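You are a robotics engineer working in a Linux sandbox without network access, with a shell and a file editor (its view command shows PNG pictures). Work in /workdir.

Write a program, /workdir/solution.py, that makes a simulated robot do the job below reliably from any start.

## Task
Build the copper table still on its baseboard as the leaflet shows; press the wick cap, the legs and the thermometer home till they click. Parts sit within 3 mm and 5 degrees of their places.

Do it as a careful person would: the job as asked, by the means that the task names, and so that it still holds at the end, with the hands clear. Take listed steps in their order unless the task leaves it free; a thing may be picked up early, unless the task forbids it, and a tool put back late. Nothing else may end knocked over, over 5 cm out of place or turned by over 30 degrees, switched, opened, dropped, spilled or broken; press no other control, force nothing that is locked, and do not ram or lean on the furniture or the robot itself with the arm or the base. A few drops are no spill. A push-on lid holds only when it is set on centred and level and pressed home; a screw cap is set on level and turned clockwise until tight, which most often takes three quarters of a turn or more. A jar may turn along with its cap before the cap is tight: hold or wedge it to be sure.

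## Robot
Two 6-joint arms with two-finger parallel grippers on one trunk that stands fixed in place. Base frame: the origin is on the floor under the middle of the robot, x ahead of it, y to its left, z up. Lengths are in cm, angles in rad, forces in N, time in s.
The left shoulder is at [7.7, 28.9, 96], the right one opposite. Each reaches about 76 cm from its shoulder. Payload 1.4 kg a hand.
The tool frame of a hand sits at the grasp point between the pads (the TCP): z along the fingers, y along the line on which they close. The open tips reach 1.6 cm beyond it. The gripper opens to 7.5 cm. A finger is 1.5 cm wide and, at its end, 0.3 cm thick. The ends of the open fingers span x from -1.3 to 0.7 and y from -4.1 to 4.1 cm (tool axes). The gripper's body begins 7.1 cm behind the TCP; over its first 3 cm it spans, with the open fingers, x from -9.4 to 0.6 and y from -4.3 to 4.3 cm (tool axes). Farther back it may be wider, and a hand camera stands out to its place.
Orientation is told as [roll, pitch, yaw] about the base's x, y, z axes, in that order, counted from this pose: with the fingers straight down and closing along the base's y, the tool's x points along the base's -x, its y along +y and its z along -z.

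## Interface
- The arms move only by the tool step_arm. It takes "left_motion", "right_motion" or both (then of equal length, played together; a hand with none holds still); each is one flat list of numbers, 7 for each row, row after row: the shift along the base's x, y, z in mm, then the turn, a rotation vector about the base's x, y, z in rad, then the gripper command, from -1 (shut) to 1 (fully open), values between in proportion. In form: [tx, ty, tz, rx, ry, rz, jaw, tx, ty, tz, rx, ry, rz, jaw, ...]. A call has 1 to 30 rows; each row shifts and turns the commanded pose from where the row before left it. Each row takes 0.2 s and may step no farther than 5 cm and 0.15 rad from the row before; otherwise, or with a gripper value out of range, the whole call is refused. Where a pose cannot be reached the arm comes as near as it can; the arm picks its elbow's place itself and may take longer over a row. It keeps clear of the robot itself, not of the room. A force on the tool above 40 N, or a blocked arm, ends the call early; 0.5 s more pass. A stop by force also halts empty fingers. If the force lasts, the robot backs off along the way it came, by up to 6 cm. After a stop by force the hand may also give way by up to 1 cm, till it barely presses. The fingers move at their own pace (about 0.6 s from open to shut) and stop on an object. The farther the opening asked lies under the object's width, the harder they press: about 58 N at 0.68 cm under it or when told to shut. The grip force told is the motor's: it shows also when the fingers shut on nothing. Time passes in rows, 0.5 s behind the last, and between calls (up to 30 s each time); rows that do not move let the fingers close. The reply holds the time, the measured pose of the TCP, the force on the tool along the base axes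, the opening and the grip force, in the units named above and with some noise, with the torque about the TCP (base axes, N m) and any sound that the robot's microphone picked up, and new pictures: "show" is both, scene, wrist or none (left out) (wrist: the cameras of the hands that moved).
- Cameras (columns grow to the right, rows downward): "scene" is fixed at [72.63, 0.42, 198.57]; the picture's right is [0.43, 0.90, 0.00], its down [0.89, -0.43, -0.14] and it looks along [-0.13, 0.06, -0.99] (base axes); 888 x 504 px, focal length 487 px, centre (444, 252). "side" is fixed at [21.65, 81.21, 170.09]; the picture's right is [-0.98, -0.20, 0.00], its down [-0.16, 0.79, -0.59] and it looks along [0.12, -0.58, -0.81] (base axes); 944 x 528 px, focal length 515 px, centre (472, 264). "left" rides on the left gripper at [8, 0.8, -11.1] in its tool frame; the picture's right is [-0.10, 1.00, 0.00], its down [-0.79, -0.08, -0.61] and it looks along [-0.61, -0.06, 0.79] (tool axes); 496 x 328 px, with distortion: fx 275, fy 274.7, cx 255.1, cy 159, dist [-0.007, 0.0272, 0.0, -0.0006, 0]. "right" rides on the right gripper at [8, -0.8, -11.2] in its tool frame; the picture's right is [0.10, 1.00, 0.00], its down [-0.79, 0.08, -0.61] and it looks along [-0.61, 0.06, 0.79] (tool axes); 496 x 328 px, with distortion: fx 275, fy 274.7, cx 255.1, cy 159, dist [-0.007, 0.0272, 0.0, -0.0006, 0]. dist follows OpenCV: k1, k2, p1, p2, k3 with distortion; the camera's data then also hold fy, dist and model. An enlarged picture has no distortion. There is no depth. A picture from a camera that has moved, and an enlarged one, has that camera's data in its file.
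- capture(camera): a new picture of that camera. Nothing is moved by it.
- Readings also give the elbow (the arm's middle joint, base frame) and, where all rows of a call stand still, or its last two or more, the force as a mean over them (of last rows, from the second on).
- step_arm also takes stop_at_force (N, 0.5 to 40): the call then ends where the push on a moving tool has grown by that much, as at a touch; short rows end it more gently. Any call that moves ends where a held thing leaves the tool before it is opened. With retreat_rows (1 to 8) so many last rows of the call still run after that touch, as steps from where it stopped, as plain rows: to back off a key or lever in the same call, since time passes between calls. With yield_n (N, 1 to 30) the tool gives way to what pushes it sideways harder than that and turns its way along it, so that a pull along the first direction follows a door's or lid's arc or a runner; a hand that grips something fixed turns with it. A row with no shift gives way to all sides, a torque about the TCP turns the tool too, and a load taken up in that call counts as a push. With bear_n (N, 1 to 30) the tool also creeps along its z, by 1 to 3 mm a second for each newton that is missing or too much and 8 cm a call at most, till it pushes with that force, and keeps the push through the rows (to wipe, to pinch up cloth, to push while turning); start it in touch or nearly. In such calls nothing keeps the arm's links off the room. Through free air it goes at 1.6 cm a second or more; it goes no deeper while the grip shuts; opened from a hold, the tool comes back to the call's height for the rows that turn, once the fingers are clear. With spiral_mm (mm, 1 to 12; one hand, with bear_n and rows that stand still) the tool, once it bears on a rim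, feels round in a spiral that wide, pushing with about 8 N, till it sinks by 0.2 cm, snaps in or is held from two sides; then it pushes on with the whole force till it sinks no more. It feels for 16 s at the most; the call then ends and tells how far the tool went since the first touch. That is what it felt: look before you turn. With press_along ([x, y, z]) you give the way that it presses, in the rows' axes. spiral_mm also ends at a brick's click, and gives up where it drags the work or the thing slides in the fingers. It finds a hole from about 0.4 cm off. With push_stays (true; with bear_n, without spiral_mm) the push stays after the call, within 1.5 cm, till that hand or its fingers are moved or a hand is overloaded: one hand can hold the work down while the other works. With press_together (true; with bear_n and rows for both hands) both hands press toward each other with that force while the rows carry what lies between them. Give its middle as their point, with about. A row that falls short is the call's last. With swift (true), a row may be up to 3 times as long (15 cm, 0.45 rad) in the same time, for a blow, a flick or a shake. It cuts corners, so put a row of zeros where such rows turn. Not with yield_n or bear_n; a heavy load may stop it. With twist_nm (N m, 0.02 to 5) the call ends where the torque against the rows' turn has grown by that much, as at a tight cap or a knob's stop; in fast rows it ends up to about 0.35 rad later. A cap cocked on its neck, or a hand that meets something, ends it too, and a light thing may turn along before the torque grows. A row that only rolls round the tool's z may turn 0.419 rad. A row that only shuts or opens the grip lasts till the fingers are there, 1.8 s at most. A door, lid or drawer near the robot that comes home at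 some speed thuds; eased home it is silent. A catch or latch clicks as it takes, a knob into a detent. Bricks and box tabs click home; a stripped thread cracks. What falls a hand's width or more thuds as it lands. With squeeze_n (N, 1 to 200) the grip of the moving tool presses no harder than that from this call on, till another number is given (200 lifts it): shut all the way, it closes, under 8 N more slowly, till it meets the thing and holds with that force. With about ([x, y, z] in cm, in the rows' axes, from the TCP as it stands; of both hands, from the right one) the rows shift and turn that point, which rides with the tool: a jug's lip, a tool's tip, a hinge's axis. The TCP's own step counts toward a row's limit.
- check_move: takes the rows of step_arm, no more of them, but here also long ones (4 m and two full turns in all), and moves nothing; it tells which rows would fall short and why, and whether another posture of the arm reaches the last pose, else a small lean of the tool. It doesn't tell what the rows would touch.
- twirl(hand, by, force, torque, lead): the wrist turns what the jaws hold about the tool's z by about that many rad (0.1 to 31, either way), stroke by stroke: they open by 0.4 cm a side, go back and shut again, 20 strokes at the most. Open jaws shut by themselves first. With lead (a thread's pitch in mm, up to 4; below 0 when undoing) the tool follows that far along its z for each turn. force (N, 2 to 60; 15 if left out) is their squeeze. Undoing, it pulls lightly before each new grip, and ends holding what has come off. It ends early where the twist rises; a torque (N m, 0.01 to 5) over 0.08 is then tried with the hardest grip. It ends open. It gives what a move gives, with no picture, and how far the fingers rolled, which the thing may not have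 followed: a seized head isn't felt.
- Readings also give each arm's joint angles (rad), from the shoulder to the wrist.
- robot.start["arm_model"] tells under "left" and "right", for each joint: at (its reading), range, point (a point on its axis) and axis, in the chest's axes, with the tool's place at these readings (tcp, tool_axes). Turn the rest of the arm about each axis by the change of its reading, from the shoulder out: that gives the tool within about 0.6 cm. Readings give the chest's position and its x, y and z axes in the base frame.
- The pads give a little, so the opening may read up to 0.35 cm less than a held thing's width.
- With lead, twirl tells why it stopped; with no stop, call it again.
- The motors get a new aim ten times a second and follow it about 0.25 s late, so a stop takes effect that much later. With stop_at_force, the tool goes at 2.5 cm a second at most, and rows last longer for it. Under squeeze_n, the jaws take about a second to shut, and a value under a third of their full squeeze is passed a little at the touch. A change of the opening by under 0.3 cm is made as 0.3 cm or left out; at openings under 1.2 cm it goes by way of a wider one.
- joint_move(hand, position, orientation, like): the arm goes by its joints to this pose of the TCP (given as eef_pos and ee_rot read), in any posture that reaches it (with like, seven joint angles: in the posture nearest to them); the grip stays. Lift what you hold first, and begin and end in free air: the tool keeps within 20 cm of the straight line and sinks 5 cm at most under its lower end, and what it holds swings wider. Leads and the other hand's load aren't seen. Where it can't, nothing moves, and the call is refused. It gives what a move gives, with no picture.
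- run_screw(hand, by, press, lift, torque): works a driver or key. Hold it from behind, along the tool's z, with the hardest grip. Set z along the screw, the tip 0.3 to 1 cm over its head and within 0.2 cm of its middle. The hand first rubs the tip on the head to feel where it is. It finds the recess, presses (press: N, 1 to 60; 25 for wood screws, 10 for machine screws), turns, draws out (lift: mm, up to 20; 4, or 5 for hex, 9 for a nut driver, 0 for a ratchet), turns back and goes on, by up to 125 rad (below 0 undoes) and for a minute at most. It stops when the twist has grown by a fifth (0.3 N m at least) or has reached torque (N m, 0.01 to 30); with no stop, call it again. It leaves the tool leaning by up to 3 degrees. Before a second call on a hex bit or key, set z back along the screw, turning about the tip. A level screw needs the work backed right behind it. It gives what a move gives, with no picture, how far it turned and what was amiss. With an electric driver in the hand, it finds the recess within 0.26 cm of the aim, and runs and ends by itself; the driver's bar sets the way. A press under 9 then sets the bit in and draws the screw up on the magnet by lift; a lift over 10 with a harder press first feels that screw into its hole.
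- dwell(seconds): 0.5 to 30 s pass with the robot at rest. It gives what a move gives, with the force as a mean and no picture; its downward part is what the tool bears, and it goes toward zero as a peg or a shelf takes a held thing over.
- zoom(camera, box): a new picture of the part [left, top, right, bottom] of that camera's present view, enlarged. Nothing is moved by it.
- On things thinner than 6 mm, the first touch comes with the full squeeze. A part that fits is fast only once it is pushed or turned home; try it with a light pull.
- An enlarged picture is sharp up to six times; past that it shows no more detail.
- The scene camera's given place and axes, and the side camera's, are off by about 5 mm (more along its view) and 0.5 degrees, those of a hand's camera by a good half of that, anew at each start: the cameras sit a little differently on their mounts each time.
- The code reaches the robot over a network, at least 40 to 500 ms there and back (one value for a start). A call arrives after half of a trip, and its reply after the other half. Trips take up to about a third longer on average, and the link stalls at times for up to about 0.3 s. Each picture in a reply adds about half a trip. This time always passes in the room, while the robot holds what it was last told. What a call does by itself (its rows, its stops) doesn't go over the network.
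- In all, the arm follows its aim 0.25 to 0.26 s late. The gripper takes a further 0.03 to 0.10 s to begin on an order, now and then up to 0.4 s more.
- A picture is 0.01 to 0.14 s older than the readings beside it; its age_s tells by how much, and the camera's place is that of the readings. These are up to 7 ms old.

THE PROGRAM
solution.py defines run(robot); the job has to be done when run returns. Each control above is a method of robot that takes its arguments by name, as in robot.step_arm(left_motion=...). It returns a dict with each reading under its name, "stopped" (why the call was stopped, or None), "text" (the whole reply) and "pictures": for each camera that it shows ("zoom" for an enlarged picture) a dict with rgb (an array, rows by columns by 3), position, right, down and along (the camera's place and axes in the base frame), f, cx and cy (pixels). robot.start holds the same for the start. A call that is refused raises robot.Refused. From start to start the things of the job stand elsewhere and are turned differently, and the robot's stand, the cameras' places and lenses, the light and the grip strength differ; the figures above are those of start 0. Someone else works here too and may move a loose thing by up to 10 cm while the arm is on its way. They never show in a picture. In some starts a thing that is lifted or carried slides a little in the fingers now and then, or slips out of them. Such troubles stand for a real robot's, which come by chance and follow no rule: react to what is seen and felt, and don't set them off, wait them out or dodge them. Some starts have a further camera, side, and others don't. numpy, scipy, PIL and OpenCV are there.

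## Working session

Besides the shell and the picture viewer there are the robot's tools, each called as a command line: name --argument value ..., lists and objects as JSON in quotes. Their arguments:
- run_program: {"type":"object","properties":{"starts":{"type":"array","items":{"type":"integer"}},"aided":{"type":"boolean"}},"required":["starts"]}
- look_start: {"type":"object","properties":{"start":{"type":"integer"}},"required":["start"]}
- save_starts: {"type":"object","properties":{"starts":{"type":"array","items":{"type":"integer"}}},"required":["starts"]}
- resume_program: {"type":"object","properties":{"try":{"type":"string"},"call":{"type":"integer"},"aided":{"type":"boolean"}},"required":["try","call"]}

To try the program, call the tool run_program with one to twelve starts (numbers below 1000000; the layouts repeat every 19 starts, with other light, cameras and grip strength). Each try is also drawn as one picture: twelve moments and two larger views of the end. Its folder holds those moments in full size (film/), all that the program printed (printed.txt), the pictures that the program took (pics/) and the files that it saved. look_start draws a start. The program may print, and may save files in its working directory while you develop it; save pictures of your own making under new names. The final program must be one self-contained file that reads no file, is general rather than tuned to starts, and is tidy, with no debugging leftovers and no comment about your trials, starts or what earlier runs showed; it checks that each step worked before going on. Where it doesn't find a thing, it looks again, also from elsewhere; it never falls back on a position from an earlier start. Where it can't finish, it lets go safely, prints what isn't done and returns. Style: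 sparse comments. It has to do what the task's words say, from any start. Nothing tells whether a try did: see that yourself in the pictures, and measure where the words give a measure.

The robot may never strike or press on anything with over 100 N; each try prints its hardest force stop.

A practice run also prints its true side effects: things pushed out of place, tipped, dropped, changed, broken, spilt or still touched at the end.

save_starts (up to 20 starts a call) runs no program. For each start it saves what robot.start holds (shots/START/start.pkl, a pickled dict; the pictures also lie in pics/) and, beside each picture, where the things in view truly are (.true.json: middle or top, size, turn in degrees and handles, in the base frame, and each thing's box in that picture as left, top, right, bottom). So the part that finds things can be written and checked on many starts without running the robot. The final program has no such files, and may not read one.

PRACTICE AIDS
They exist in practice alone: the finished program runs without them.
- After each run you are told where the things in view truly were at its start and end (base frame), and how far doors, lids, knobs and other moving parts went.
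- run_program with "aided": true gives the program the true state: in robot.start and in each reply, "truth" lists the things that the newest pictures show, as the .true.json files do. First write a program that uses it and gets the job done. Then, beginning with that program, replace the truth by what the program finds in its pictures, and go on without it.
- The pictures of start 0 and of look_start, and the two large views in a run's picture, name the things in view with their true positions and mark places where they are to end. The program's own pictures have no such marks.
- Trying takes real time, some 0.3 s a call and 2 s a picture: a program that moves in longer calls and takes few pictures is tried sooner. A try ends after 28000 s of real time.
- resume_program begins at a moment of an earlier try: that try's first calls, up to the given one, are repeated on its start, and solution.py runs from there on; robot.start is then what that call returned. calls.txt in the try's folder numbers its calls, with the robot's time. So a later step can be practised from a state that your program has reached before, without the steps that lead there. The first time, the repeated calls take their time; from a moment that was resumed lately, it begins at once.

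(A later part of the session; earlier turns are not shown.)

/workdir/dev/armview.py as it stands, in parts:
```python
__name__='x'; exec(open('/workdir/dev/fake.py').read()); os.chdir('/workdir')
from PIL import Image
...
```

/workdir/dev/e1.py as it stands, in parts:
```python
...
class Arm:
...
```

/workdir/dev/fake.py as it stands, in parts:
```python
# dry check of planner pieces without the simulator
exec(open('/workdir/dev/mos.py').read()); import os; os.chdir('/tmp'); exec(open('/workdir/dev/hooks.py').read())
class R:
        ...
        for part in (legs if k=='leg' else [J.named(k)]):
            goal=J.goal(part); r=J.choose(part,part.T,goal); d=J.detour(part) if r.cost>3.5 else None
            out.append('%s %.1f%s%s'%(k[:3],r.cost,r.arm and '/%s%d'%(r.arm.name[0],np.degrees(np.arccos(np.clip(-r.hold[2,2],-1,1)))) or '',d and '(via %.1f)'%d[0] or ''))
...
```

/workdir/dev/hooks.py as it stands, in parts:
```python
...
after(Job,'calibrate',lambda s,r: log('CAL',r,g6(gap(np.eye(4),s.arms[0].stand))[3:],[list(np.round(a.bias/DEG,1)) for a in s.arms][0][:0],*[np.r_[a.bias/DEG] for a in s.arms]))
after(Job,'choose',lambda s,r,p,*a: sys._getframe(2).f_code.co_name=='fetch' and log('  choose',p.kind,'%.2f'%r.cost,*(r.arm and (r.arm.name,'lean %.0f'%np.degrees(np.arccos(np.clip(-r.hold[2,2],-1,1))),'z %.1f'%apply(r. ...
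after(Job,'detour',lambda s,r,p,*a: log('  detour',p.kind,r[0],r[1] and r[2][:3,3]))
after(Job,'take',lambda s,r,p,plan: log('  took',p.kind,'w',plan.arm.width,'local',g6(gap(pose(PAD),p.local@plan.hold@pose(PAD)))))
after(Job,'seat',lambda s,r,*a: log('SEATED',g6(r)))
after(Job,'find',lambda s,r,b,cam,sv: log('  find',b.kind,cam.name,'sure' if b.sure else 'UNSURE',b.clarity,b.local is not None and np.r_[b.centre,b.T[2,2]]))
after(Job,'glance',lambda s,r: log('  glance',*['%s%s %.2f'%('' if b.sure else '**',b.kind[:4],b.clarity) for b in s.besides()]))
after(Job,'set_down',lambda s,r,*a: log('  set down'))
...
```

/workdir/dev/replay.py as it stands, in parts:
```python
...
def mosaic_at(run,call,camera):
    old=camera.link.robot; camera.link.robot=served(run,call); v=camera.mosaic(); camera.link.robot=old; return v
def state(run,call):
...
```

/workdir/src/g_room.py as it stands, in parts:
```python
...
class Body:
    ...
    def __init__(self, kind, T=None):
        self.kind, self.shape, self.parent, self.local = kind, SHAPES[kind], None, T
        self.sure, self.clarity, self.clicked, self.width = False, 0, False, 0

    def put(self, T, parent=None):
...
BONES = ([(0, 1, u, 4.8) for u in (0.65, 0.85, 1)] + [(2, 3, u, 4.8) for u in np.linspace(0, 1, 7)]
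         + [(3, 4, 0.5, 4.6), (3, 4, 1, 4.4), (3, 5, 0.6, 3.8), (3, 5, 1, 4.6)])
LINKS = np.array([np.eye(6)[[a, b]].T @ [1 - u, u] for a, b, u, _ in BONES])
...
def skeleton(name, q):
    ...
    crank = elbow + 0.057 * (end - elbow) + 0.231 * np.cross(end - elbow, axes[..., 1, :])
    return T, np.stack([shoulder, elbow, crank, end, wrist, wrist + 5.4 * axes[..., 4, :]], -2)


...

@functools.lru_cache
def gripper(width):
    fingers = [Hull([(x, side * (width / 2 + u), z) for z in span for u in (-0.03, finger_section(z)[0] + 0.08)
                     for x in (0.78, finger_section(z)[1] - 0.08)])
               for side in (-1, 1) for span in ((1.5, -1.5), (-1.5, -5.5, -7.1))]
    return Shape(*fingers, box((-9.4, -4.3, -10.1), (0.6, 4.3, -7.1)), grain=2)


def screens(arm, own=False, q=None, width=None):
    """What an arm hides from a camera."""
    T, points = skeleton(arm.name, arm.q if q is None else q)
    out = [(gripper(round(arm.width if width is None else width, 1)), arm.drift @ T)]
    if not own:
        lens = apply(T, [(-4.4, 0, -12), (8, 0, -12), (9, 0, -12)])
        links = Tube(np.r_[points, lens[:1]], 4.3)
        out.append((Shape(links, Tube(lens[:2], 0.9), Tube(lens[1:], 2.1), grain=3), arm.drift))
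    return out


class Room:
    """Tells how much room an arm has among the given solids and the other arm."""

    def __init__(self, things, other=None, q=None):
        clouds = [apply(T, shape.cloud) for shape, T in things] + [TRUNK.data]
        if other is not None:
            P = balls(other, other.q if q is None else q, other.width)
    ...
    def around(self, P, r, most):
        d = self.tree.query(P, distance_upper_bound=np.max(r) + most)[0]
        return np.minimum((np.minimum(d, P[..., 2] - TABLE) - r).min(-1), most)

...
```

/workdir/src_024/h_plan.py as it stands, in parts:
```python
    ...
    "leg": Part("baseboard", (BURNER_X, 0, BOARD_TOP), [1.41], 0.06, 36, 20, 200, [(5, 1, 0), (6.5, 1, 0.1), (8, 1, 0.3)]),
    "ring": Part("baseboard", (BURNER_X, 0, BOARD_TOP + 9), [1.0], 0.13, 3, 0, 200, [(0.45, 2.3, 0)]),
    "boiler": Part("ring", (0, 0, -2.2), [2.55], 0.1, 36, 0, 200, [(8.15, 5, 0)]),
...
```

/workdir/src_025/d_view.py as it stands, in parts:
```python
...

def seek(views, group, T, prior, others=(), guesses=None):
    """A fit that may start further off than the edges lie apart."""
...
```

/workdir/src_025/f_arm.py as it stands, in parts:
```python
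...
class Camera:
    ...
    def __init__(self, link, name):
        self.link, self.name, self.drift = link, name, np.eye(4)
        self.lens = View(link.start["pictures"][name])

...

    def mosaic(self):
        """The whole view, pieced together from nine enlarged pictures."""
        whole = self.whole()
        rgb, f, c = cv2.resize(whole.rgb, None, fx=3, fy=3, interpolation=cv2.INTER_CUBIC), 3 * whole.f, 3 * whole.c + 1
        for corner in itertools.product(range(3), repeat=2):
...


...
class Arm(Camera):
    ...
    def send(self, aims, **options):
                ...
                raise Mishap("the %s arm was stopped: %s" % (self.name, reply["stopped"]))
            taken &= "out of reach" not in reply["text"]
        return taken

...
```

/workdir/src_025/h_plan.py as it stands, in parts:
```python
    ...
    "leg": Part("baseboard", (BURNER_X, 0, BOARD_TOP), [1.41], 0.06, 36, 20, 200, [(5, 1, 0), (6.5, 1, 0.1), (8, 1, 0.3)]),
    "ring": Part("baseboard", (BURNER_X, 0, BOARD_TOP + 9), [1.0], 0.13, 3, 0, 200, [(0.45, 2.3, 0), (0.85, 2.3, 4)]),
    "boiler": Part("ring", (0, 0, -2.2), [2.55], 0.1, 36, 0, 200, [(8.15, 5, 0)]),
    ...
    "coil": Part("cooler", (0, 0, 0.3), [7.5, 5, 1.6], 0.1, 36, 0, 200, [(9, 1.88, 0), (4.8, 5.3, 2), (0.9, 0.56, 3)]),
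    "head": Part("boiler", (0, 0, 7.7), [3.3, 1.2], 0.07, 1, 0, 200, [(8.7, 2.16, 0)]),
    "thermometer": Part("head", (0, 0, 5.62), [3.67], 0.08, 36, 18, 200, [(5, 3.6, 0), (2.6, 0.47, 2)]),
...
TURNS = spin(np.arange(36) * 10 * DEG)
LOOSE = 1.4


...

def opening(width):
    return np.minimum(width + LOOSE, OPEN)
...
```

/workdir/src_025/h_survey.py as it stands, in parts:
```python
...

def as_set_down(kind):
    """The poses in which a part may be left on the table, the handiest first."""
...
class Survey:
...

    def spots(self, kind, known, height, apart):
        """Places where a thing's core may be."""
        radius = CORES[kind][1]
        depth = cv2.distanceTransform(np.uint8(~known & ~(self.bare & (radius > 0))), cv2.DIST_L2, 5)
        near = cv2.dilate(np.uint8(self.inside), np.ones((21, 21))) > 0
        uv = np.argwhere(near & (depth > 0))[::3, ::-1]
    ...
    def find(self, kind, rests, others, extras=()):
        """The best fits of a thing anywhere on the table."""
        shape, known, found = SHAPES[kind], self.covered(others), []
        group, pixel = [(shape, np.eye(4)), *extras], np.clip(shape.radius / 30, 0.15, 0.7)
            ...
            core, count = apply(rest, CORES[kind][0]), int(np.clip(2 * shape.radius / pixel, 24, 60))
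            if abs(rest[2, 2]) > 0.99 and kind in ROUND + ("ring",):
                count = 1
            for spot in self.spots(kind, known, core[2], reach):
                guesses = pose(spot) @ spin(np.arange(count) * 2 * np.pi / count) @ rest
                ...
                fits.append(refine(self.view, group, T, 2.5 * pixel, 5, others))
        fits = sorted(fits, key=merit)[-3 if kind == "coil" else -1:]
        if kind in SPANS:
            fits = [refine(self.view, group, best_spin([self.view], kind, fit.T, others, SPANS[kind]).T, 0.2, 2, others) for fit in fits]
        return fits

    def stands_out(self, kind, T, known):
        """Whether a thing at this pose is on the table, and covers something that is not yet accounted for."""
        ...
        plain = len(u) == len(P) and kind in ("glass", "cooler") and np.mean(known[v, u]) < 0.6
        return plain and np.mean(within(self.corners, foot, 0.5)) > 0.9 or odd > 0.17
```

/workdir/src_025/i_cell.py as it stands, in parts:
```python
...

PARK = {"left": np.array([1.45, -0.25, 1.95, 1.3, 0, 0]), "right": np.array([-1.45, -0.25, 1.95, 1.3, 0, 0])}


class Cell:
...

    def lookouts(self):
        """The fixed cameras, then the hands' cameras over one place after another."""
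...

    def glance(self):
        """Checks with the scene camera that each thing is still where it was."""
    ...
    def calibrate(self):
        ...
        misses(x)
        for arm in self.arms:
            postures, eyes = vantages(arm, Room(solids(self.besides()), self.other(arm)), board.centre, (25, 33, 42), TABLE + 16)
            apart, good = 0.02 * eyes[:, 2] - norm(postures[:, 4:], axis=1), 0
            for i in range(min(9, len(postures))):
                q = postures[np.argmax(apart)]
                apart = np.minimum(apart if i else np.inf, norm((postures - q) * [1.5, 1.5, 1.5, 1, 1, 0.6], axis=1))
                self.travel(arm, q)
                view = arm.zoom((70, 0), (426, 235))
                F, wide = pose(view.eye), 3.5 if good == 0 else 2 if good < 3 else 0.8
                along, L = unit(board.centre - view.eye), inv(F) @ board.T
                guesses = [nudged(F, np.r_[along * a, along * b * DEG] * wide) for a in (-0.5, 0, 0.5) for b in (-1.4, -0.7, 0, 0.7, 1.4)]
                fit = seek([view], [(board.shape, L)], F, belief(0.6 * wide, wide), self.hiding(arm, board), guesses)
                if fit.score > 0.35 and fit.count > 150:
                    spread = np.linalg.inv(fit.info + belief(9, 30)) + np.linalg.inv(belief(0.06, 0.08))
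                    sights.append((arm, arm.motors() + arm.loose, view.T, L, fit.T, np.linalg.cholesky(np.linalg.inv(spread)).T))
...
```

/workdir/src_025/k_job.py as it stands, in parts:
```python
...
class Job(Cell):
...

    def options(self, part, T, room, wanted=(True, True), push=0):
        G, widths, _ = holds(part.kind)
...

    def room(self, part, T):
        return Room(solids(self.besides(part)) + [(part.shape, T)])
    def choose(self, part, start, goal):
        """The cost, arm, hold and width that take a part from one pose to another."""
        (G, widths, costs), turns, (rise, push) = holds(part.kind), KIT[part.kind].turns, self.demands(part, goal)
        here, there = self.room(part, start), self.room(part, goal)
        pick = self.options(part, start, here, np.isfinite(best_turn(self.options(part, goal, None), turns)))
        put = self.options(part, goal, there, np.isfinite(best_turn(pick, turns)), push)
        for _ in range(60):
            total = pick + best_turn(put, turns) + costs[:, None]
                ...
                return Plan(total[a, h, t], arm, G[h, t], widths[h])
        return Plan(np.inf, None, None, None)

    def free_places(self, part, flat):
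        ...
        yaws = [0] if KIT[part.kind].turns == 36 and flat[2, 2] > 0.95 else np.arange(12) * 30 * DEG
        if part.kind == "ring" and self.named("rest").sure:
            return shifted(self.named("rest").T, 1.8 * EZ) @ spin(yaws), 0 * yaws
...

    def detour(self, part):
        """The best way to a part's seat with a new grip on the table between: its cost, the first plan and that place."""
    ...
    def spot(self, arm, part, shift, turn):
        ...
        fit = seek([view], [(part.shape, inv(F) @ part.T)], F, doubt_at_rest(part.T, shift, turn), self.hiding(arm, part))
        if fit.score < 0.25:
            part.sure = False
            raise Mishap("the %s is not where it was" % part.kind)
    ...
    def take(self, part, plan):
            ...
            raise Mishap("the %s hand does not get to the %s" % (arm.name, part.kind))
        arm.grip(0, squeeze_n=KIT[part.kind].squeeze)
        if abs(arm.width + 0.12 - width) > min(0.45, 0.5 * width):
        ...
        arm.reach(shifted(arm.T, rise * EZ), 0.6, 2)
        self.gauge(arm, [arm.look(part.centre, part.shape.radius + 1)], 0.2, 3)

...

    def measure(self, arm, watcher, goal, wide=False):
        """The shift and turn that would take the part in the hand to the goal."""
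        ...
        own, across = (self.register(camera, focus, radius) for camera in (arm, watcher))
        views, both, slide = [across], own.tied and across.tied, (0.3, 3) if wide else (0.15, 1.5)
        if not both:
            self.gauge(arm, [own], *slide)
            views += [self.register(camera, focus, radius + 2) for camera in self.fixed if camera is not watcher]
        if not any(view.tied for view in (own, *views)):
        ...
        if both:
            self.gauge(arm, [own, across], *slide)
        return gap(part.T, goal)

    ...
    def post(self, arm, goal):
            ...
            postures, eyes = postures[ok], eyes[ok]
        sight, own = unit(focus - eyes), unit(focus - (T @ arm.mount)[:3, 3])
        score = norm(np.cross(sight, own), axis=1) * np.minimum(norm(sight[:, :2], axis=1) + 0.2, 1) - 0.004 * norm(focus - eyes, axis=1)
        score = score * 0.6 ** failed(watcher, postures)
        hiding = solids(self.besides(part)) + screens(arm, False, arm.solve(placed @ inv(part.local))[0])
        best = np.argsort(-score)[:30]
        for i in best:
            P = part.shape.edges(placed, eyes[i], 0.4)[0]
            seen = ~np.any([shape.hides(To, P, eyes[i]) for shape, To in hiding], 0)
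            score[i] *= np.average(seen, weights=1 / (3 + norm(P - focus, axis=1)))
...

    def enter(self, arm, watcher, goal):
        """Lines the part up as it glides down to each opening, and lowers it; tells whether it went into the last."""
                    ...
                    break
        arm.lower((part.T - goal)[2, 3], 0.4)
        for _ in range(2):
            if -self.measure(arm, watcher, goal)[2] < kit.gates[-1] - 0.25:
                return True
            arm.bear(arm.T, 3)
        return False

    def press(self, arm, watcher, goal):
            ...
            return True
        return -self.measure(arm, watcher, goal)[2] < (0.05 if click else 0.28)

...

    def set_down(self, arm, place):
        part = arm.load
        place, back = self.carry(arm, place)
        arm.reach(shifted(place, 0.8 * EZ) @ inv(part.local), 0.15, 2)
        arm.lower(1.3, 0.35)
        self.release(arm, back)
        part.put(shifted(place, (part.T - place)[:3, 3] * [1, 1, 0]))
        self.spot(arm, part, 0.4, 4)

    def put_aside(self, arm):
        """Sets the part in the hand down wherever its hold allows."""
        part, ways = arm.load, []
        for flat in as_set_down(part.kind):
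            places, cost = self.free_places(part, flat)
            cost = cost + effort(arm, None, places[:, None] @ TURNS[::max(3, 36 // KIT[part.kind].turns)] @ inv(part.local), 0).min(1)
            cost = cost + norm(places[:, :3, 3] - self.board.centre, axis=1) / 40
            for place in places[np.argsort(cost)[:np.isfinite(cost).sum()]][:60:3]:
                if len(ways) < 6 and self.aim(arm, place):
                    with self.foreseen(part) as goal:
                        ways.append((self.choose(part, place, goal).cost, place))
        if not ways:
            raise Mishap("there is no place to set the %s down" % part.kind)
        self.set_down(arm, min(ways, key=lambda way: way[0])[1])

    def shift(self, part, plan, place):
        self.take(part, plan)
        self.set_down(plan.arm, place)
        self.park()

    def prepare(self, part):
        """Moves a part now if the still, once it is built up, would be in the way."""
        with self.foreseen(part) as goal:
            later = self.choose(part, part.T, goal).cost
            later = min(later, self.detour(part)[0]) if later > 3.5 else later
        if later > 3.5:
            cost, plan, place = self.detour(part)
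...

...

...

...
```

```bash
cd /workdir; cat > /tmp/e2.py <<'E'
exec(open('dev/sub.py').read())
sub('src/g_room.py',('(3, 5, 0.6, 3.8), (3, 5, 1, 4.6)','(3, 5, 0.7, 4), (3, 5, 1, 4.7)'),('wrist + 5.4 * axes','wrist + 5.5 * axes'),
('return np.minimum((np.minimum(d, P[..., 2] - TABLE) - r).min(-1), most)','return np.minimum((np.minimum(d, P[..., 2] - TABLE + 0.1) - r).min(-1), most)'),
('''        self.sure, self.clarity, self.clicked, self.width = False, 0, False, 0
''','''        self.sure, self.clarity, self.clicked, self.width, self.before = False, 0, False, 0, None
'''))
sub('src/f_arm.py',
('''        self.link, self.name, self.drift = link, name, np.eye(4)
''','''        self.link, self.name, self.drift, self.before = link, name, np.eye(4), None
'''),
('''    def mosaic(self):
        """The whole view, pieced together from nine enlarged pictures."""
        whole = self.whole()
''','''    def mosaic(self, whole):
        """The whole view again, pieced together from nine enlarged pictures."""
'''),
('''            taken &=''','''            if "leant on" in reply["text"]:
                raise Mishap("the %s arm has touched something" % self.name)
            taken &='''))
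sub('src/d_view.py',
('''def seek(views''','''def likeliest(view, group, guesses, others, reach, count):
    """The few guessed poses, unlike each other, that come within `reach` of fitting a picture best."""
    shape, L = group[0]
    pixel = norm(apply(guesses[0] @ L, shape.centre) - view.eye) / view.f
    k = max(1, shape.radius / 35 / pixel)
    small, window, kept = view.smaller(k), int(reach / pixel / k) + 2, []
    for _, T, _ in hunt(small, small.edge_maps(window), group, guesses, window, others):
        if len(kept) < count and all(norm(gap(T, U) * [1, 1, 1, 4, 4, 4]) > 0.7 for U in kept):
            kept.append(T)
    return kept


def seek(views'''))
sub('src/h_plan.py',
(between('src/h_plan.py','@functools.lru_cache\ndef holds','def opening'),'''@functools.lru_cache
def holds(kind, tumbled):
    """Tool poses in a part's frame, by hold and by turn about its axis; the widths and costs of the holds."""
    lies, found = kind in ("coil", "thermometer"), []
    leans, handiest = (np.arange(-180, 180, 8), 80 if lies else 40) if lies or tumbled else (np.arange(-24, 100, 8), 12)
    points = [(-0.3, -5.65), (-0.3, 5.65)] if kind == "ring" else [(0, 0)]
    for (z, width, cost), lean, (x, y) in itertools.product(KIT[kind].pads, leans, points):
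        R = tool(0, lean * DEG)
        ways = [(0 * EZ, 0), (-0.55 * R[:, 2], 0.8)][:1 + (lies or tumbled)]
        if kind == "ring" or kind == "leg" and tumbled:
            # What lies flat on the table is pinched with the very corners of the fingertips.
            up = EZ if kind == "ring" else -np.sign(R[0, 2]) * EX
            ways = [ways[0], (up * (np.abs(up @ R) @ [0.7, 0, 1] - 0.35), 3)]
        found += [(pose([x, y, z] - R @ PAD + shy, R), width, cost + more + abs(lean - handiest) / 80) for shy, more in ways]
    if kind == "thermometer":
        found += [(pose(5 * EZ - 2.45 * R[:, 2], R), 1.03, 2) for R in tool(0, 0, [-90 * DEG, 90 * DEG])]
    poses, widths, costs = map(np.array, zip(*found))
    return TURNS @ poses[:, None], widths, costs


def holds_between(part, *poses):
    return holds(part.kind, bool(min(T[2, 2] for T in poses) < 0.95))


'''),
('[(0.45, 2.3, 0), (0.85, 2.3, 4)]','[(0.45, 2.3, 0)]'),('[3.3, 1.2]','[3.3, 1.3]'),
('LOOSE = 1.4\n','NO_PLAN = Plan(np.inf, None, None, None)\nLOOSE = 1.4\n'))
sub('src/h_survey.py',
('''def as_set_down(kind):''','''def as_leaning(kind):
    rolls, step = {"head": (6, 20), "coil": (2, 15)}.get(kind, (1, 15))
    return [resting(kind, rot(tilt * DEG * EY) @ rot(roll * 2 * np.pi / rolls * EZ))
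            for tilt in range(15, 90 if kind == "ring" else 180, step) for roll in range(rolls)]


def grounded(shape, T, most):
    """The pose put down on the table, if it is that near."""
    high = apply(T, shape.cloud)[:, 2].min() - TABLE
    return shifted(T, -high * EZ) if high < most else T


def as_set_down(kind):'''),
('''    def spots(self, kind, known, height, apart):
        """Places where a thing's core may be."""
        radius = CORES[kind][1]
        depth = cv2.distanceTransform(np.uint8(~known & ~(self.bare & (radius > 0))), cv2.DIST_L2, 5)
''','''    def known(self, others):
        return self.covered(others)

    def spots(self, radius, known, height, apart):
        """Places where a core of this radius may be."""
        depth = cv2.distanceTransform(np.uint8(~known & ~(self.bare & (radius > 0))), cv2.DIST_L2, 5)
'''),
('shape, known, found = SHAPES[kind], self.covered(others), []','shape, known, found = SHAPES[kind], self.known(others), []'),
('''            if abs(rest[2, 2]) > 0.99 and kind in ROUND + ("ring",):
                count = 1
            for spot in self.spots(kind, known, core[2], reach):''','''            if kind in ROUND + ("ring",):
                count = int(count * norm(rest[2, :2])) + 1
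            for spot in self.spots(CORES[kind][1], known, core[2], reach):'''),
('''        fits = sorted(fits, key=merit)[-3 if kind == "coil" else -1:]
        if kind in SPANS:
            fits = [refine(self.view, group, best_spin([self.view], kind, fit.T, others, SPANS[kind]).T, 0.2, 2, others) for fit in fits]
        return fits
''','''        if kind in SPANS:
            fits = sorted(fits, key=merit)[-3 if kind == "coil" else -1:]
            fits = [refine(self.view, group, best_spin([self.view], kind, fit.T, others, SPANS[kind]).T, 0.2, 2, others) for fit in fits]
        return fits
'''),
('''        return plain and np.mean(within(self.corners, foot, 0.5)) > 0.9 or odd > 0.17
''','''        return plain and np.mean(within(self.corners, foot, 0.5)) > 0.9 or odd > 0.17


class Changes(Survey):
    """Searches only where the picture differs from an earlier one, and where the lost things were then."""

    def __init__(self, view, before, after, lost, arms):
        super().__init__(view)
        change = np.log(cv2.GaussianBlur(np.float32(after.rgb), (0, 0), 1) + 8) - np.log(cv2.GaussianBlur(np.float32(before.rgb), (0, 0), 1) + 8)
        change = norm(change - cv2.GaussianBlur(change, (0, 0), 3), axis=2)
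        fresh = cv2.resize(change, self.bare.shape[::-1]) > max(0.03, 5 * np.median(change))
        fresh = cv2.morphologyEx(np.uint8(fresh & ~self.covered(arms)), cv2.MORPH_OPEN, np.ones((2, 2)))
        self.fresh = (cv2.erode(cv2.dilate(fresh, np.ones((25, 25))), np.ones((17, 17))) > 0) | self.covered(lost)

    def known(self, others):
        return ~self.fresh

    def spots(self, radius, *rest):
        return super().spots(0, *rest)

    def stands_out(self, kind, T, known):
        uv = self.flat.project(apply(T, SHAPES[kind].points))
        u, v = uv[self.flat.holds(uv)].astype(int).T
        return np.sum(self.fresh[v, u]) > 0.45 * len(uv)
'''))
sub('src/i_cell.py',
(between('src/i_cell.py','    def lookouts','    def glance'),'''    def watch(self, arm, postures, eyes, part, placed, focus, own, hiding):
        """Takes a hand to the posture from which it best sees a part from across the line of sight `own`, if it can."""
        sight = unit(focus - eyes)
        score = norm(np.cross(sight, own), axis=1) * np.minimum(norm(sight[:, :2], axis=1) + 0.2, 1) - 0.004 * norm(focus - eyes, axis=1)
        score = score * 0.6 ** failed(arm, postures)
        best = np.argsort(-score)[:30]
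        for i in best:
            P = part.shape.edges(placed, eyes[i], 0.4)[0]
            seen = ~np.any([shape.hides(To, P, eyes[i]) for shape, To in hiding], 0)
            score[i] *= np.average(seen, weights=1 / (3 + norm(P - focus, axis=1)))
        room = Room(solids(self.besides()), self.other(arm))
        for i in best[np.argsort(-score[best])][:4]:
            try:
                way = room.route(arm, postures[i], arm.jaw)
            except Mishap:
                continue
            arm.follow(way)
            return True
        return False

    def lookouts(self, wanted):
        """The fixed cameras, then the hands' cameras over one place after another."""
        for camera in self.fixed:
            if self.board.sure:
                self.register(camera, self.board.centre, 20, doubt=1)
            whole = camera.whole()
            view, arms = camera.mosaic(whole), [solid for arm in self.arms for solid in screens(arm)]
            if camera.before:
                yield camera, Changes(view, camera.before, whole, [(b.shape, b.before) for b in wanted if b.before is not None], arms)
            yield camera, Survey(view)
        if self.calibrated or not self.board.sure:
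            places = [body.centre for body in self.besides() if not body.sure]
            for point in places + [np.array([x, y, TABLE]) for x in (40, 66) for y in (42, 12, -12, -42)]:
                arm = self.arms[int(point[1] < 0)]
                postures, eyes = vantages(arm, Room(solids(self.besides()), self.other(arm)), point, (28, 38), TABLE + 14)
                if len(postures) and not arm.load:
                    self.travel(arm, postures[np.argmax(unit(eyes - point)[:, 2])])
                    view = arm.whole()
                    self.park(arm)
                    yield arm, Survey(view)

    def examine(self, part, fits, eye):
        """Looks at a part from near by and from the side, and takes the fit that this bears out best."""
        shape, T = part.shape, fits[0].T
        point, own = apply(T, shape.centre), unit(apply(T, shape.centre) - eye)
        part.put(T)
        for arm in self.arms[::1 if point[1] > 0 else -1]:
            room, hiding = Room(solids(self.besides()), self.other(arm)), solids(self.besides(part))
            if not arm.load and self.watch(arm, *vantages(arm, room, point, (24, 31, 39), TABLE + 11), part, T, point, own, hiding):
                break
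        else:
            return
        view, hiding, best = arm.look(point, shape.radius + 3.5), self.hiding(arm, part), 0
        self.park(arm)
        for fit in [fit for fit in fits if norm(apply(fit.T, shape.centre) - point) < shape.radius + 1][:5]:
            F = pose(apply(fit.T, shape.centre))
            doubt = np.linalg.inv(fit.info + belief(2, 12)) + np.linalg.inv(belief([0.3, 0.3, 1], 2, rot(swing(EZ, own))))
            near = seek([view], [(shape, inv(F) @ fit.T)], F, np.linalg.inv(doubt), hiding)
            worth = near.score + 0.5 * fit.score - 0.005 * near.strain
            if near.score > CLEAR and worth > best:
                part.put(grounded(shape, near.T @ inv(F) @ fit.T, 0.35))
                best, part.sure = worth, True
        if part.sure and part.kind == "cooler":
            part.put(respun([view], part, hiding))

    def find(self, body, camera, survey):
        """Places a thing by its best fit in a survey."""
        kind, known, ring = body.kind, body.local is not None, self.named("ring")
        riders = {b: inv(body.T) @ b.T for b in self.besides(body) if body.bears(b)}
        if kind == "block" and not known:
            riders = dict(zip((b for b in self.things if b.kind == "leg"), (pose([x, 0, 0.6]) for x in PEGS)))
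        extras, others = [(b.shape, L) for b, L in riders.items()], self.hiding(camera, body, *riders)
        fits = [refine(survey.view, [(body.shape, np.eye(4)), *extras], body.T, 0.4, 2, others)] if known else []
        if kind == "rest" and ring.sure and ring.parent is None:
            fits.append(best_spin([survey.view], kind, shifted(ring.T, EZ * (TABLE - ring.T[2, 3])), others, SPANS[kind]))
        if known or kind != "leg":
            fits += survey.find(kind, as_laid_out(kind), others, extras)
        if self.calibrated and kind in KIT:
            for rests in [as_fallen(kind)] + [as_leaning(kind)] * isinstance(survey, Changes):
                if max((fit.score for fit in fits), default=0) < 0.6:
                    fits += survey.find(kind, rests, others)
        ranked = sorted(fits, key=merit, reverse=True)
        if not fits:
            return
        fit = ranked[0]
        stays = body.parent and norm(fit.T[:3] - body.T[:3], axis=0)[2:] @ [5, 1] < 0.8
        if body.parent and self.board.bears(body) and fit.score < 0.45:
            body.sure = fits[0].score > 0.12 or fits[0].count < 25
        elif self.calibrated and kind in KIT and not stays:
            if fit.score > 0.25:
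                body.clicked = False
                self.examine(body, ranked, survey.view.eye)
        elif fit.score > max(0.2, body.clarity):
            if not stays:
                body.put(fit.T)
            turn = np.sqrt(np.linalg.inv(fit.info + belief(1, 20))[5, 5])
            body.clarity, body.sure = fit.score, fit.score > 0.32 and (stays or kind not in ("ring", "cooler") or turn < 1.3 * DEG)
            for rider in [] if known else riders:
                rider.parent, rider.local, rider.sure = body, riders[rider], True

    def search(self):
        """Looks for whatever is not surely placed, from one camera after another."""
        wanted = [body for body in self.things if not body.sure]
        for body in wanted:
            body.clarity = 0
        for camera, survey in self.lookouts(wanted) if wanted else ():
            if self.corners is None:
                self.corners = survey.corners
            for body in wanted:
                if not body.sure:
                    self.find(body, camera, survey)
            if all(body.sure for body in wanted if body.kind != "rest"):
                break
        for body in wanted:
            body.sure, body.clarity = body.sure or self.calibrated and body.clarity > 0, 0
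        if self.calibrated and all(body.sure for body in self.besides()):
            for camera in self.fixed:
                camera.before = camera.whole()
            for body in self.besides():
                body.before = body.T

'''),
('''"right": np.array([-1.45, -0.25, 1.95, 1.3, 0, 0])}
''','''"right": np.array([-1.45, -0.25, 1.95, 1.3, 0, 0])}
CLEAR = 0.3
'''))
E
python3 /tmp/e2.py
```

```text
(no output)
```

```bash
cd /workdir; cat > /tmp/e3.py <<'E'
exec(open('dev/sub.py').read())
sub('src/i_cell.py',('''                    view = arm.whole()
                    self.park(arm)
                    yield arm, Survey(view)
''','''                    yield arm, Survey(arm.whole())
                    self.park(arm)
'''),
('''        for body in wanted:
            body.sure, body.clarity = body.sure or self.calibrated and body.clarity > 0, 0
''','''        for body in wanted:
            body.sure, body.clarity = body.sure or self.calibrated and body.clarity > 0, 0
        self.park()
'''))
p='src/k_job.py'
sub(p,
(between(p,'    def options','    def room'),'''    def options(self, T, held, room, wanted=(True, True), push=0):
        G, widths, _ = held
        return np.array([effort(arm, room, T @ G, opening(widths)[:, None], w, push) for arm, w in zip(self.arms, wanted)])

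'''),
('''        (G, widths, costs), turns, (rise, push) = holds(part.kind), KIT[part.kind].turns, self.demands(part, goal)
        here, there = self.room(part, start), self.room(part, goal)
        pick = self.options(part, start, here, np.isfinite(best_turn(self.options(part, goal, None), turns)))
        put = self.options(part, goal, there, np.isfinite(best_turn(pick, turns)), push)
''','''        G, widths, costs = held = holds_between(part, start, goal)
        here, there, turns, (rise, push) = self.room(part, start), self.room(part, goal), KIT[part.kind].turns, self.demands(part, goal)
        pick = self.options(start, held, here, np.isfinite(best_turn(self.options(goal, held, None), turns)))
        put = self.options(goal, held, there, np.isfinite(best_turn(pick, turns)), push)
'''),
('        return Plan(np.inf, None, None, None)\n','        return NO_PLAN\n'),
('''        if part.kind == "ring" and self.named("rest").sure:''','''        if part.kind == "ring" and self.named("rest").sure and flat[2, 3] > TABLE + 1.5:'''),
(between(p,'    def detour','    def spot'),'''    def detour(self, part, flat, goal):
        """The best way to a goal with a new grip on the table between: its cost, the first plan and that place."""
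        G, _, costs = held = holds_between(part, part.T, flat)
        places, rough = self.free_places(part, flat)
        with self.foreseen(part):
            last = self.options(goal, held, self.room(part, goal), push=self.demands(part, goal)[1])
        upright = (np.abs((flat @ G)[..., 2, 1]) < 0.1) & ((flat @ G)[..., 2, 2] < -0.5)
        for end in self.options(part.T, held, self.room(part, part.T)), last:
            known = np.where(upright, best_turn(end, KIT[part.kind].turns) + costs[:, None], np.inf)
            least = np.full(len(places), np.inf)
            for arm, cost in zip(self.arms, known):
                ok = np.isfinite(cost)
                for hold, c in list(zip(G[ok], cost[ok]))[::ok.sum() // 150 + 1]:
                    least = np.minimum(least, c + effort(arm, None, places @ hold, 0))
            rough = rough + least
        best = (np.inf, NO_PLAN, None)
        for _ in range(12):
            if not np.isfinite(rough).any() or rough.min() + 0.5 > best[0]:
                break
            T = places[np.argmin(rough)]
            rough = rough + 1.5 * (norm(places[:, :3, 3] - T[:3, 3], axis=1) < 7) * (places[:, :3, 2] @ T[:3, 2] > 0.8)
            first = self.choose(part, part.T, T)
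            if first.arm:
                with self.foreseen(part):
                    best = min(best, (first.cost + self.choose(part, T, goal).cost, first, T), key=lambda way: way[0])
        return best

    def next_move(self, part):
        """The plan for a part, and the place on the table where it is to be gripped anew, if it needs one."""
        goal, flats = self.goal(part), as_set_down(part.kind)
        plan = self.choose(part, part.T, goal)
        if plan.cost < 3.5:
            return plan, None
        places, cramped = self.free_places(part, flats[0])
        handy = places[np.argsort(cramped + 0.1 * norm(np.abs(places[:, :2, 3]) - [38, 22], axis=1))[:1]]
        for end, flat in [(goal, flat) for flat in flats] + [(end, flat) for end in handy for flat in flats[1:]]:
            cost, first, place = self.detour(part, flat, end)
            if cost + 0.5 < plan.cost:
                return first, place
            if plan.arm:
                return plan, None
        raise Mishap("neither hand can bring the %s to its place" % part.kind)

'''),
('        if fit.score < 0.25:\n            part.sure = False','        if fit.score < CLEAR:\n            part.sure = False'),
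('''        arm.grip(0, squeeze_n''','''        if balls(arm, arm.q, width)[:, 2].min() < TABLE + 0.5:
            arm.lower(0.3, 0.15)
        arm.grip(0, squeeze_n'''),
(between(p,'        self.gauge(arm, [arm.look(part.centre, part.shape.radius + 1)]','    def measure'),'''        self.gauge(arm, [arm.look(part.centre, part.shape.radius + 2)], 0.25, 4)

    def gauge(self, arm, views, shift, turn):
        """Measures how a part sits in the fingers; tells whether it is seen there."""
        part, F, wide = arm.load, arm.T @ pose(PAD), turn >= 3
        prior = belief([shift, min(shift, 0.1), shift], [min(turn / 2, 2), turn, min(turn / 2, 2)], F[:3, :3])
        hiding = solids(self.besides(part)) + screens(arm, len(views) == 1)
        if part.kind == "cooler" and wide:
            part.put(respun(views, part, hiding), arm)
        group = [(part.shape, inv(F) @ part.T)]
        fit = seek(views, group, F, prior, hiding, list(F @ pose(R=rot(np.outer(np.arange(-4, 5) / 2 * turn * DEG, EY)))) if turn > 5 else None)
        if wide and (fit.score < 0.45 or part.kind == "leg"):
            down, most = unit(-F[2, :3] * [1, 0, 1]), 70 if fit.score < 0.45 else 7
            slid = [F @ pose(R=rot(a * DEG * EY)) @ pose(d * down) for a in range(-most, most + 1, 7) for d in np.arange(-0.5, 3.1, 0.5)]
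            rivals = [seek(views, group, T, prior, hiding) for T in likeliest(views[0], group, slid, hiding, 0.7, 5)]
            fit = max([fit, *rivals], key=lambda rival: merit(rival) + 3 * (rival is fit))
        if fit.score > 0.24:
            part.put(fit.T @ inv(F) @ part.T, arm)
        return fit.score > 0.24

'''),
('''        views, both, slide = [across], own.tied and across.tied, (0.3, 3) if wide else (0.15, 1.5)
        if not both:
            self.gauge(arm, [own], *slide)
''','''        views, both, slide = [across], own.tied and across.tied, (0.3, 3) if wide else (0.15, 1.5)
        if not both:
            seen = self.gauge(arm, [own], *slide)
'''),
('''            self.gauge(arm, [own, across], *slide)
''','''            seen = self.gauge(arm, [own, across], *slide)
        if not seen:
            raise Mishap("the %s is not seen in the fingers" % part.kind)
'''),
(between(p,'        sight, own = unit(focus - eyes)','    def enter'),'''        hiding = solids(self.besides(part)) + screens(arm, False, arm.solve(placed @ inv(part.local))[0])
        own = unit(focus - (T @ arm.mount)[:3, 3])
        return watcher if self.watch(watcher, postures, eyes, part, placed, focus, own, hiding) else self.fixed[-1]

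'''),
('''                    break
        arm.lower((part.T - goal)[2, 3], 0.4)
        for _ in range(2):
            if -self.measure(arm, watcher, goal)[2] < kit.gates[-1] - 0.25:
                return True
''','''                    break
            if norm(d[:2]) > 0.3:
                return False
        arm.lower((part.T - goal)[2, 3], 0.4)
        for _ in range(2):
            d = self.measure(arm, watcher, goal)
            if -d[2] < kit.gates[-1] - 0.25:
                return norm(d[:2]) < 0.4
'''),
('(0.05 if click else 0.28)','(0.05 if click else min(0.55 * KIT[part.kind].gates[-1], 0.5))'),
(between(p,'    def set_down','    def seat'),'''    def set_down(self, arm, place):
        part = arm.load
        place, back = self.carry(arm, place)
        arm.reach(shifted(place, 3 * EZ) @ inv(part.local), 0.2, 2)
        arm.lower(3.6, 0.4)
        self.release(arm, back)
        part.put(grounded(part.shape, shifted(place, (part.T - place)[:3, 3] * [1, 1, 0]), 1.2))
        self.spot(arm, part, 0.4, 4)

    def put_aside(self, arm):
        """Sets the part in the hand down wherever its hold allows, if need be from a finger's width up."""
        part, ways = arm.load, []
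        flats = as_set_down(part.kind)
        for flat in flats + [shifted(flat, EZ) for flat in flats] + [resting(part.kind, part.T[:3, :3])]:
            places, cost = self.free_places(part, flat)
            cost = cost + effort(arm, None, places[:, None] @ TURNS[::max(3, 36 // KIT[part.kind].turns)] @ inv(part.local), 0).min(1)
            cost = cost + norm(places[:, :3, 3] - self.board.centre, axis=1) / 40
            for place in places[np.argsort(cost)[:np.isfinite(cost).sum()]][:60:3]:
                if len(ways) < 6 and self.aim(arm, place):
                    with self.foreseen(part) as goal:
                        ways.append((self.choose(part, place, goal).cost, place))
            if ways:
                return self.set_down(arm, min(ways, key=lambda way: way[0])[1])
        raise Mishap("there is no place to set the %s down" % part.kind)

    def shift(self, part, plan, place):
        self.take(part, plan)
        self.set_down(plan.arm, place)
        self.park()

    def prepare(self, part):
        """Moves a part now if the still, once it is built up, would be in the way."""
        flat = as_set_down(part.kind)[0]
        with self.foreseen(part) as goal:
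            later = self.choose(part, part.T, goal).cost
            later = min(later, self.detour(part, flat, goal)[0]) if later > 3.5 else later
        if later > 3.5:
            cost, plan, place = self.detour(part, flat, goal)
            if cost + 1 < later:
                self.shift(part, plan, place)

    def fetch(self, part):
        """Takes a part in a hold that suits its seat, by way of other places on the table if need be."""
        for _ in range(4):
            plan, place = self.next_move(part)
            if place is None:
                return self.take(part, plan)
            self.shift(part, plan, place)
        raise Mishap("the %s does not come to lie handily" % part.kind)

'''),
(between(p,'        for arm in self.arms:\n            part = arm.load\n            with','    def advance'),'''        for arm in self.arms:
            part = arm.load
            with contextlib.suppress(Mishap):
                arm.relax()
            if np.abs(PARK[arm.name] - arm.q).max() > 0.15:
                arm.shunned.append(arm.q)
                with contextlib.suppress(Mishap):
                    arm.reach(shifted(arm.T, 2.5 * EZ) if arm.refuge is None else arm.refuge, 0.6, 1)
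            if part and arm.width < part.width - min(0.6, 0.6 * part.width):
                part.put(shifted(as_set_down(part.kind)[0], part.centre * [1, 1, 0]))
                part.sure, arm.load, arm.jaw = False, None, OPEN
            arm.refuge = None

'''),
('''        if not isinstance(part.parent, Arm):
''','''        if any(part.bears(p) and not p.clicked for p in self.parts if p is not part):
            raise Mishap("the %s has shifted under the parts on it" % part.kind)
        if not isinstance(part.parent, Arm):
'''))
sub('dev/hooks.py',("sys._getframe(2).f_code.co_name=='fetch'","sys._getframe(2).f_code.co_name=='next_move'"),
("log('  detour',p.kind,r[0],r[1] and r[2][:3,3])","log('  detour',p.kind,r[0],r[1].arm and np.r_[r[2][:3,3],r[2][2,2]])"),
("after(Job,'glance'","after(Job,'examine',lambda s,r,b,*a: log('  examined',b.kind,b.sure,np.r_[b.centre,b.T[:3,2]]))\nafter(Job,'glance'"),
("log('  find',b.kind,cam.name,","log('  find',b.kind,cam.name,type(sv).__name__,"))
sub('dev/fake.py',("J.detour(part) if","J.detour(part,as_set_down(k)[0],goal) if"))
sub('dev/replay.py',("v=camera.mosaic(); camera.link.robot=old; return v","w=camera.whole(); v=camera.mosaic(w); camera.link.robot=old; v.plain=w; return v"))
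E
python3 /tmp/e3.py; (python3 dev/fake.py 19 20 21 22 23 24 25 26 27 28 > /tmp/f1.txt 2>&1 &); python3 dev/fake.py 29 30 31 32 33 34 35 36 37; sleep 5; cat /tmp/f1.txt
```

```text
29 bur 0.3/l0 cap 1.3/l0 leg 0.8/l39 leg 1.1/l48 leg 0.5/r23 rin 0.4/l8 boi 0.1/l15 sie 0.1/l8 gla 0.4/r31 coo 0.3/l8 coi 1.3/r84 hea 0.4/l15 the 2.2/r92 5s
30 bur 0.3/l15 cap 1.4/l0 leg 1.5/r48 leg 1.2/r39 leg 0.6/r23 rin 0.4/l8 boi 0.2/l15 sie 0.2/l23 gla 0.2/r8 coo 0.4/r23 coi 0.5/r68 hea 0.8/l48 the inf(via 5.3) 11s
31 bur 0.7/l39 cap 2.4/l31 leg 0.9/r39 leg 1.3/r48 leg 0.4/r23 rin 0.9/l32 boi 0.6/r48 sie 0.5/l48 gla 0.1/r8 coo 0.4/r8 coi inf(via 5.1) hea 0.9/r48 the 2.8/r76 7s
32 bur 1.4/l39 cap 1.4/l15 leg 0.7/r31 leg 0.7/r31 leg 1.0/r39 rin 0.6/l31 boi 0.2/l23 sie 0.2/l23 gla inf(via 0.2) coo 0.9/l48 coi inf(via 6.1) hea inf(via 2.3) the inf(via 6.2) 17s
33 bur 1.1/r23 cap 1.3/r0 leg 0.6/r23 leg 0.4/r15 leg 0.3/r15 rin 0.3/l8 boi 0.1/l8 sie 0.1/l8 gla 0.3/r8 coo 0.2/r0 coi 2.8/r76 hea 0.6/r31 the 2.0/r92 5s
34 bur 0.2/l8 cap 1.5/l0 leg 0.7/r31 leg 0.6/r23 leg 0.3/r15 rin 0.3/l8 boi 0.2/l15 sie 0.2/l23 gla 0.2/r8 coo 0.4/r0 coi inf(via 2.3) hea 0.8/r31 the 1.7/r92 9s
35 bur 0.2/l8 cap 1.2/l0 leg 1.2/l48 leg 1.1/r48 leg 0.5/r23 rin 0.3/l8 boi 0.1/l8 sie 0.3/l23 gla 0.6/r15 coo 0.3/l15 coi 4.5/r92(via 0.8) hea 0.7/l40 the 2.1/r92 10s
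36 bur 0.3/l15 cap 1.4/l0 leg 1.7/l64 leg 1.5/r56 leg 1.0/r31 rin 1.0/l23 boi 0.2/l23 sie 0.3/l23 gla 0.5/r31 coo 0.8/r39 coi 3.2/l51 hea 0.7/l40 the inf(via 5.1) 18s
37 EARLY thermometer bur 0.6/l32 cap 1.4/l0 leg 1.0/r40 leg 0.9/r40 leg 0.4/r23 rin 0.4/l0 boi 0.1/l15 sie 0.2/l23 gla 0.2/r8 coo 0.6/r23 coi 2.9/l51 hea 0.8/l48 the 0.8/l76 8s
19 EARLY thermometer bur 0.6/l32 cap 1.2/l0 leg 1.3/l55 leg 1.6/r55 leg 0.7/r31 rin 0.3/l8 boi 0.1/l8 sie 0.1/l15 gla 0.3/r31 coo 0.6/r31 coi inf(via 5.8) hea 0.8/l40 the 0.8/r76 13s
20 bur 0.3/l15 cap 1.6/l0 leg 2.0/l64 leg 2.3/r64 leg 1.2/r48 rin 0.8/l23 boi 0.2/l23 sie 0.2/l23 gla 0.6/r31 coo 0.7/r39 coi 0.8/l92 hea 1.0/l55 the inf(via 4.5) 5s
21 bur 0.3/l15 cap 1.4/l0 leg 0.7/r31 leg 0.7/r31 leg 0.3/r8 rin 0.5/l8 boi 0.2/l23 sie 0.2/l23 gla 0.5/r15 coo 0.2/r8 coi 0.3/r84 hea 0.7/r39 the 2.2/r51 5s
22 EARLY thermometer bur 0.3/l15 cap 3.4/l39 leg 1.8/r55 leg 1.3/r48 leg 0.7/r31 rin 0.4/l8 boi 0.2/l23 sie 0.3/l23 gla 0.3/r23 coo 1.0/r40 coi 0.6/r92 hea 0.9/l55 the 0.8/l84 15s
23 bur 0.3/l15 cap 2.3/r32 leg 1.1/r40 leg 1.0/r39 leg 0.4/r23 rin 0.3/l8 boi 0.4/l23 sie 0.2/l23 gla 0.2/r15 coo 0.5/r15 coi inf(via 2.7) hea 0.9/r48 the 4.5/r108(via 1.5) 8s
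24 bur 1.0/r15 cap 3.1/l23 leg 0.7/r31 leg 0.6/r23 leg 0.3/r8 rin 0.3/l8 boi 0.1/l8 sie 0.1/l8 gla 0.6/r39 coo 0.2/r8 coi 0.2/r76 hea 0.6/l40 the 0.9/r76 4s
25 bur 0.3/l15 cap 1.4/l0 leg 2.7/r72 leg 2.0/r72 leg 1.1/r48 rin 0.4/l8 boi 0.2/l23 sie 0.2/l23 gla 0.4/r39 coo 0.5/l31 coi inf(via 2.2) hea 0.9/l48 the inf(via 2.8) 8s
26 bur 0.2/l15 cap 1.2/r0 leg 0.4/r15 leg 0.4/r15 leg 0.3/r15 rin 0.4/l8 boi 0.2/l23 sie 0.3/r23 gla 1.1/l48 coo 0.4/r23 coi 0.5/r76 hea 1.4/r15 the 3.2/r92 5s
27 bur 0.6/l23 cap 1.9/l23 leg 0.6/r23 leg 1.0/l48 leg 0.6/r23 rin 0.3/l8 boi 0.4/l32 sie 0.3/l31 gla 0.6/r15 coo 0.4/r0 coi inf(via 3.6) hea 0.9/r48 the 4.3/r84(via 2.7) 22s
28 bur 0.2/l15 cap 1.3/l0 leg 0.9/r40 leg 0.8/r32 leg 0.4/r15 rin 0.3/l8 boi 0.1/l15 sie 0.1/l15 gla 0.4/r32 coo 0.2/r15 coi inf(via 1.1) hea 0.8/r48 the 1.7/l92 7s
```

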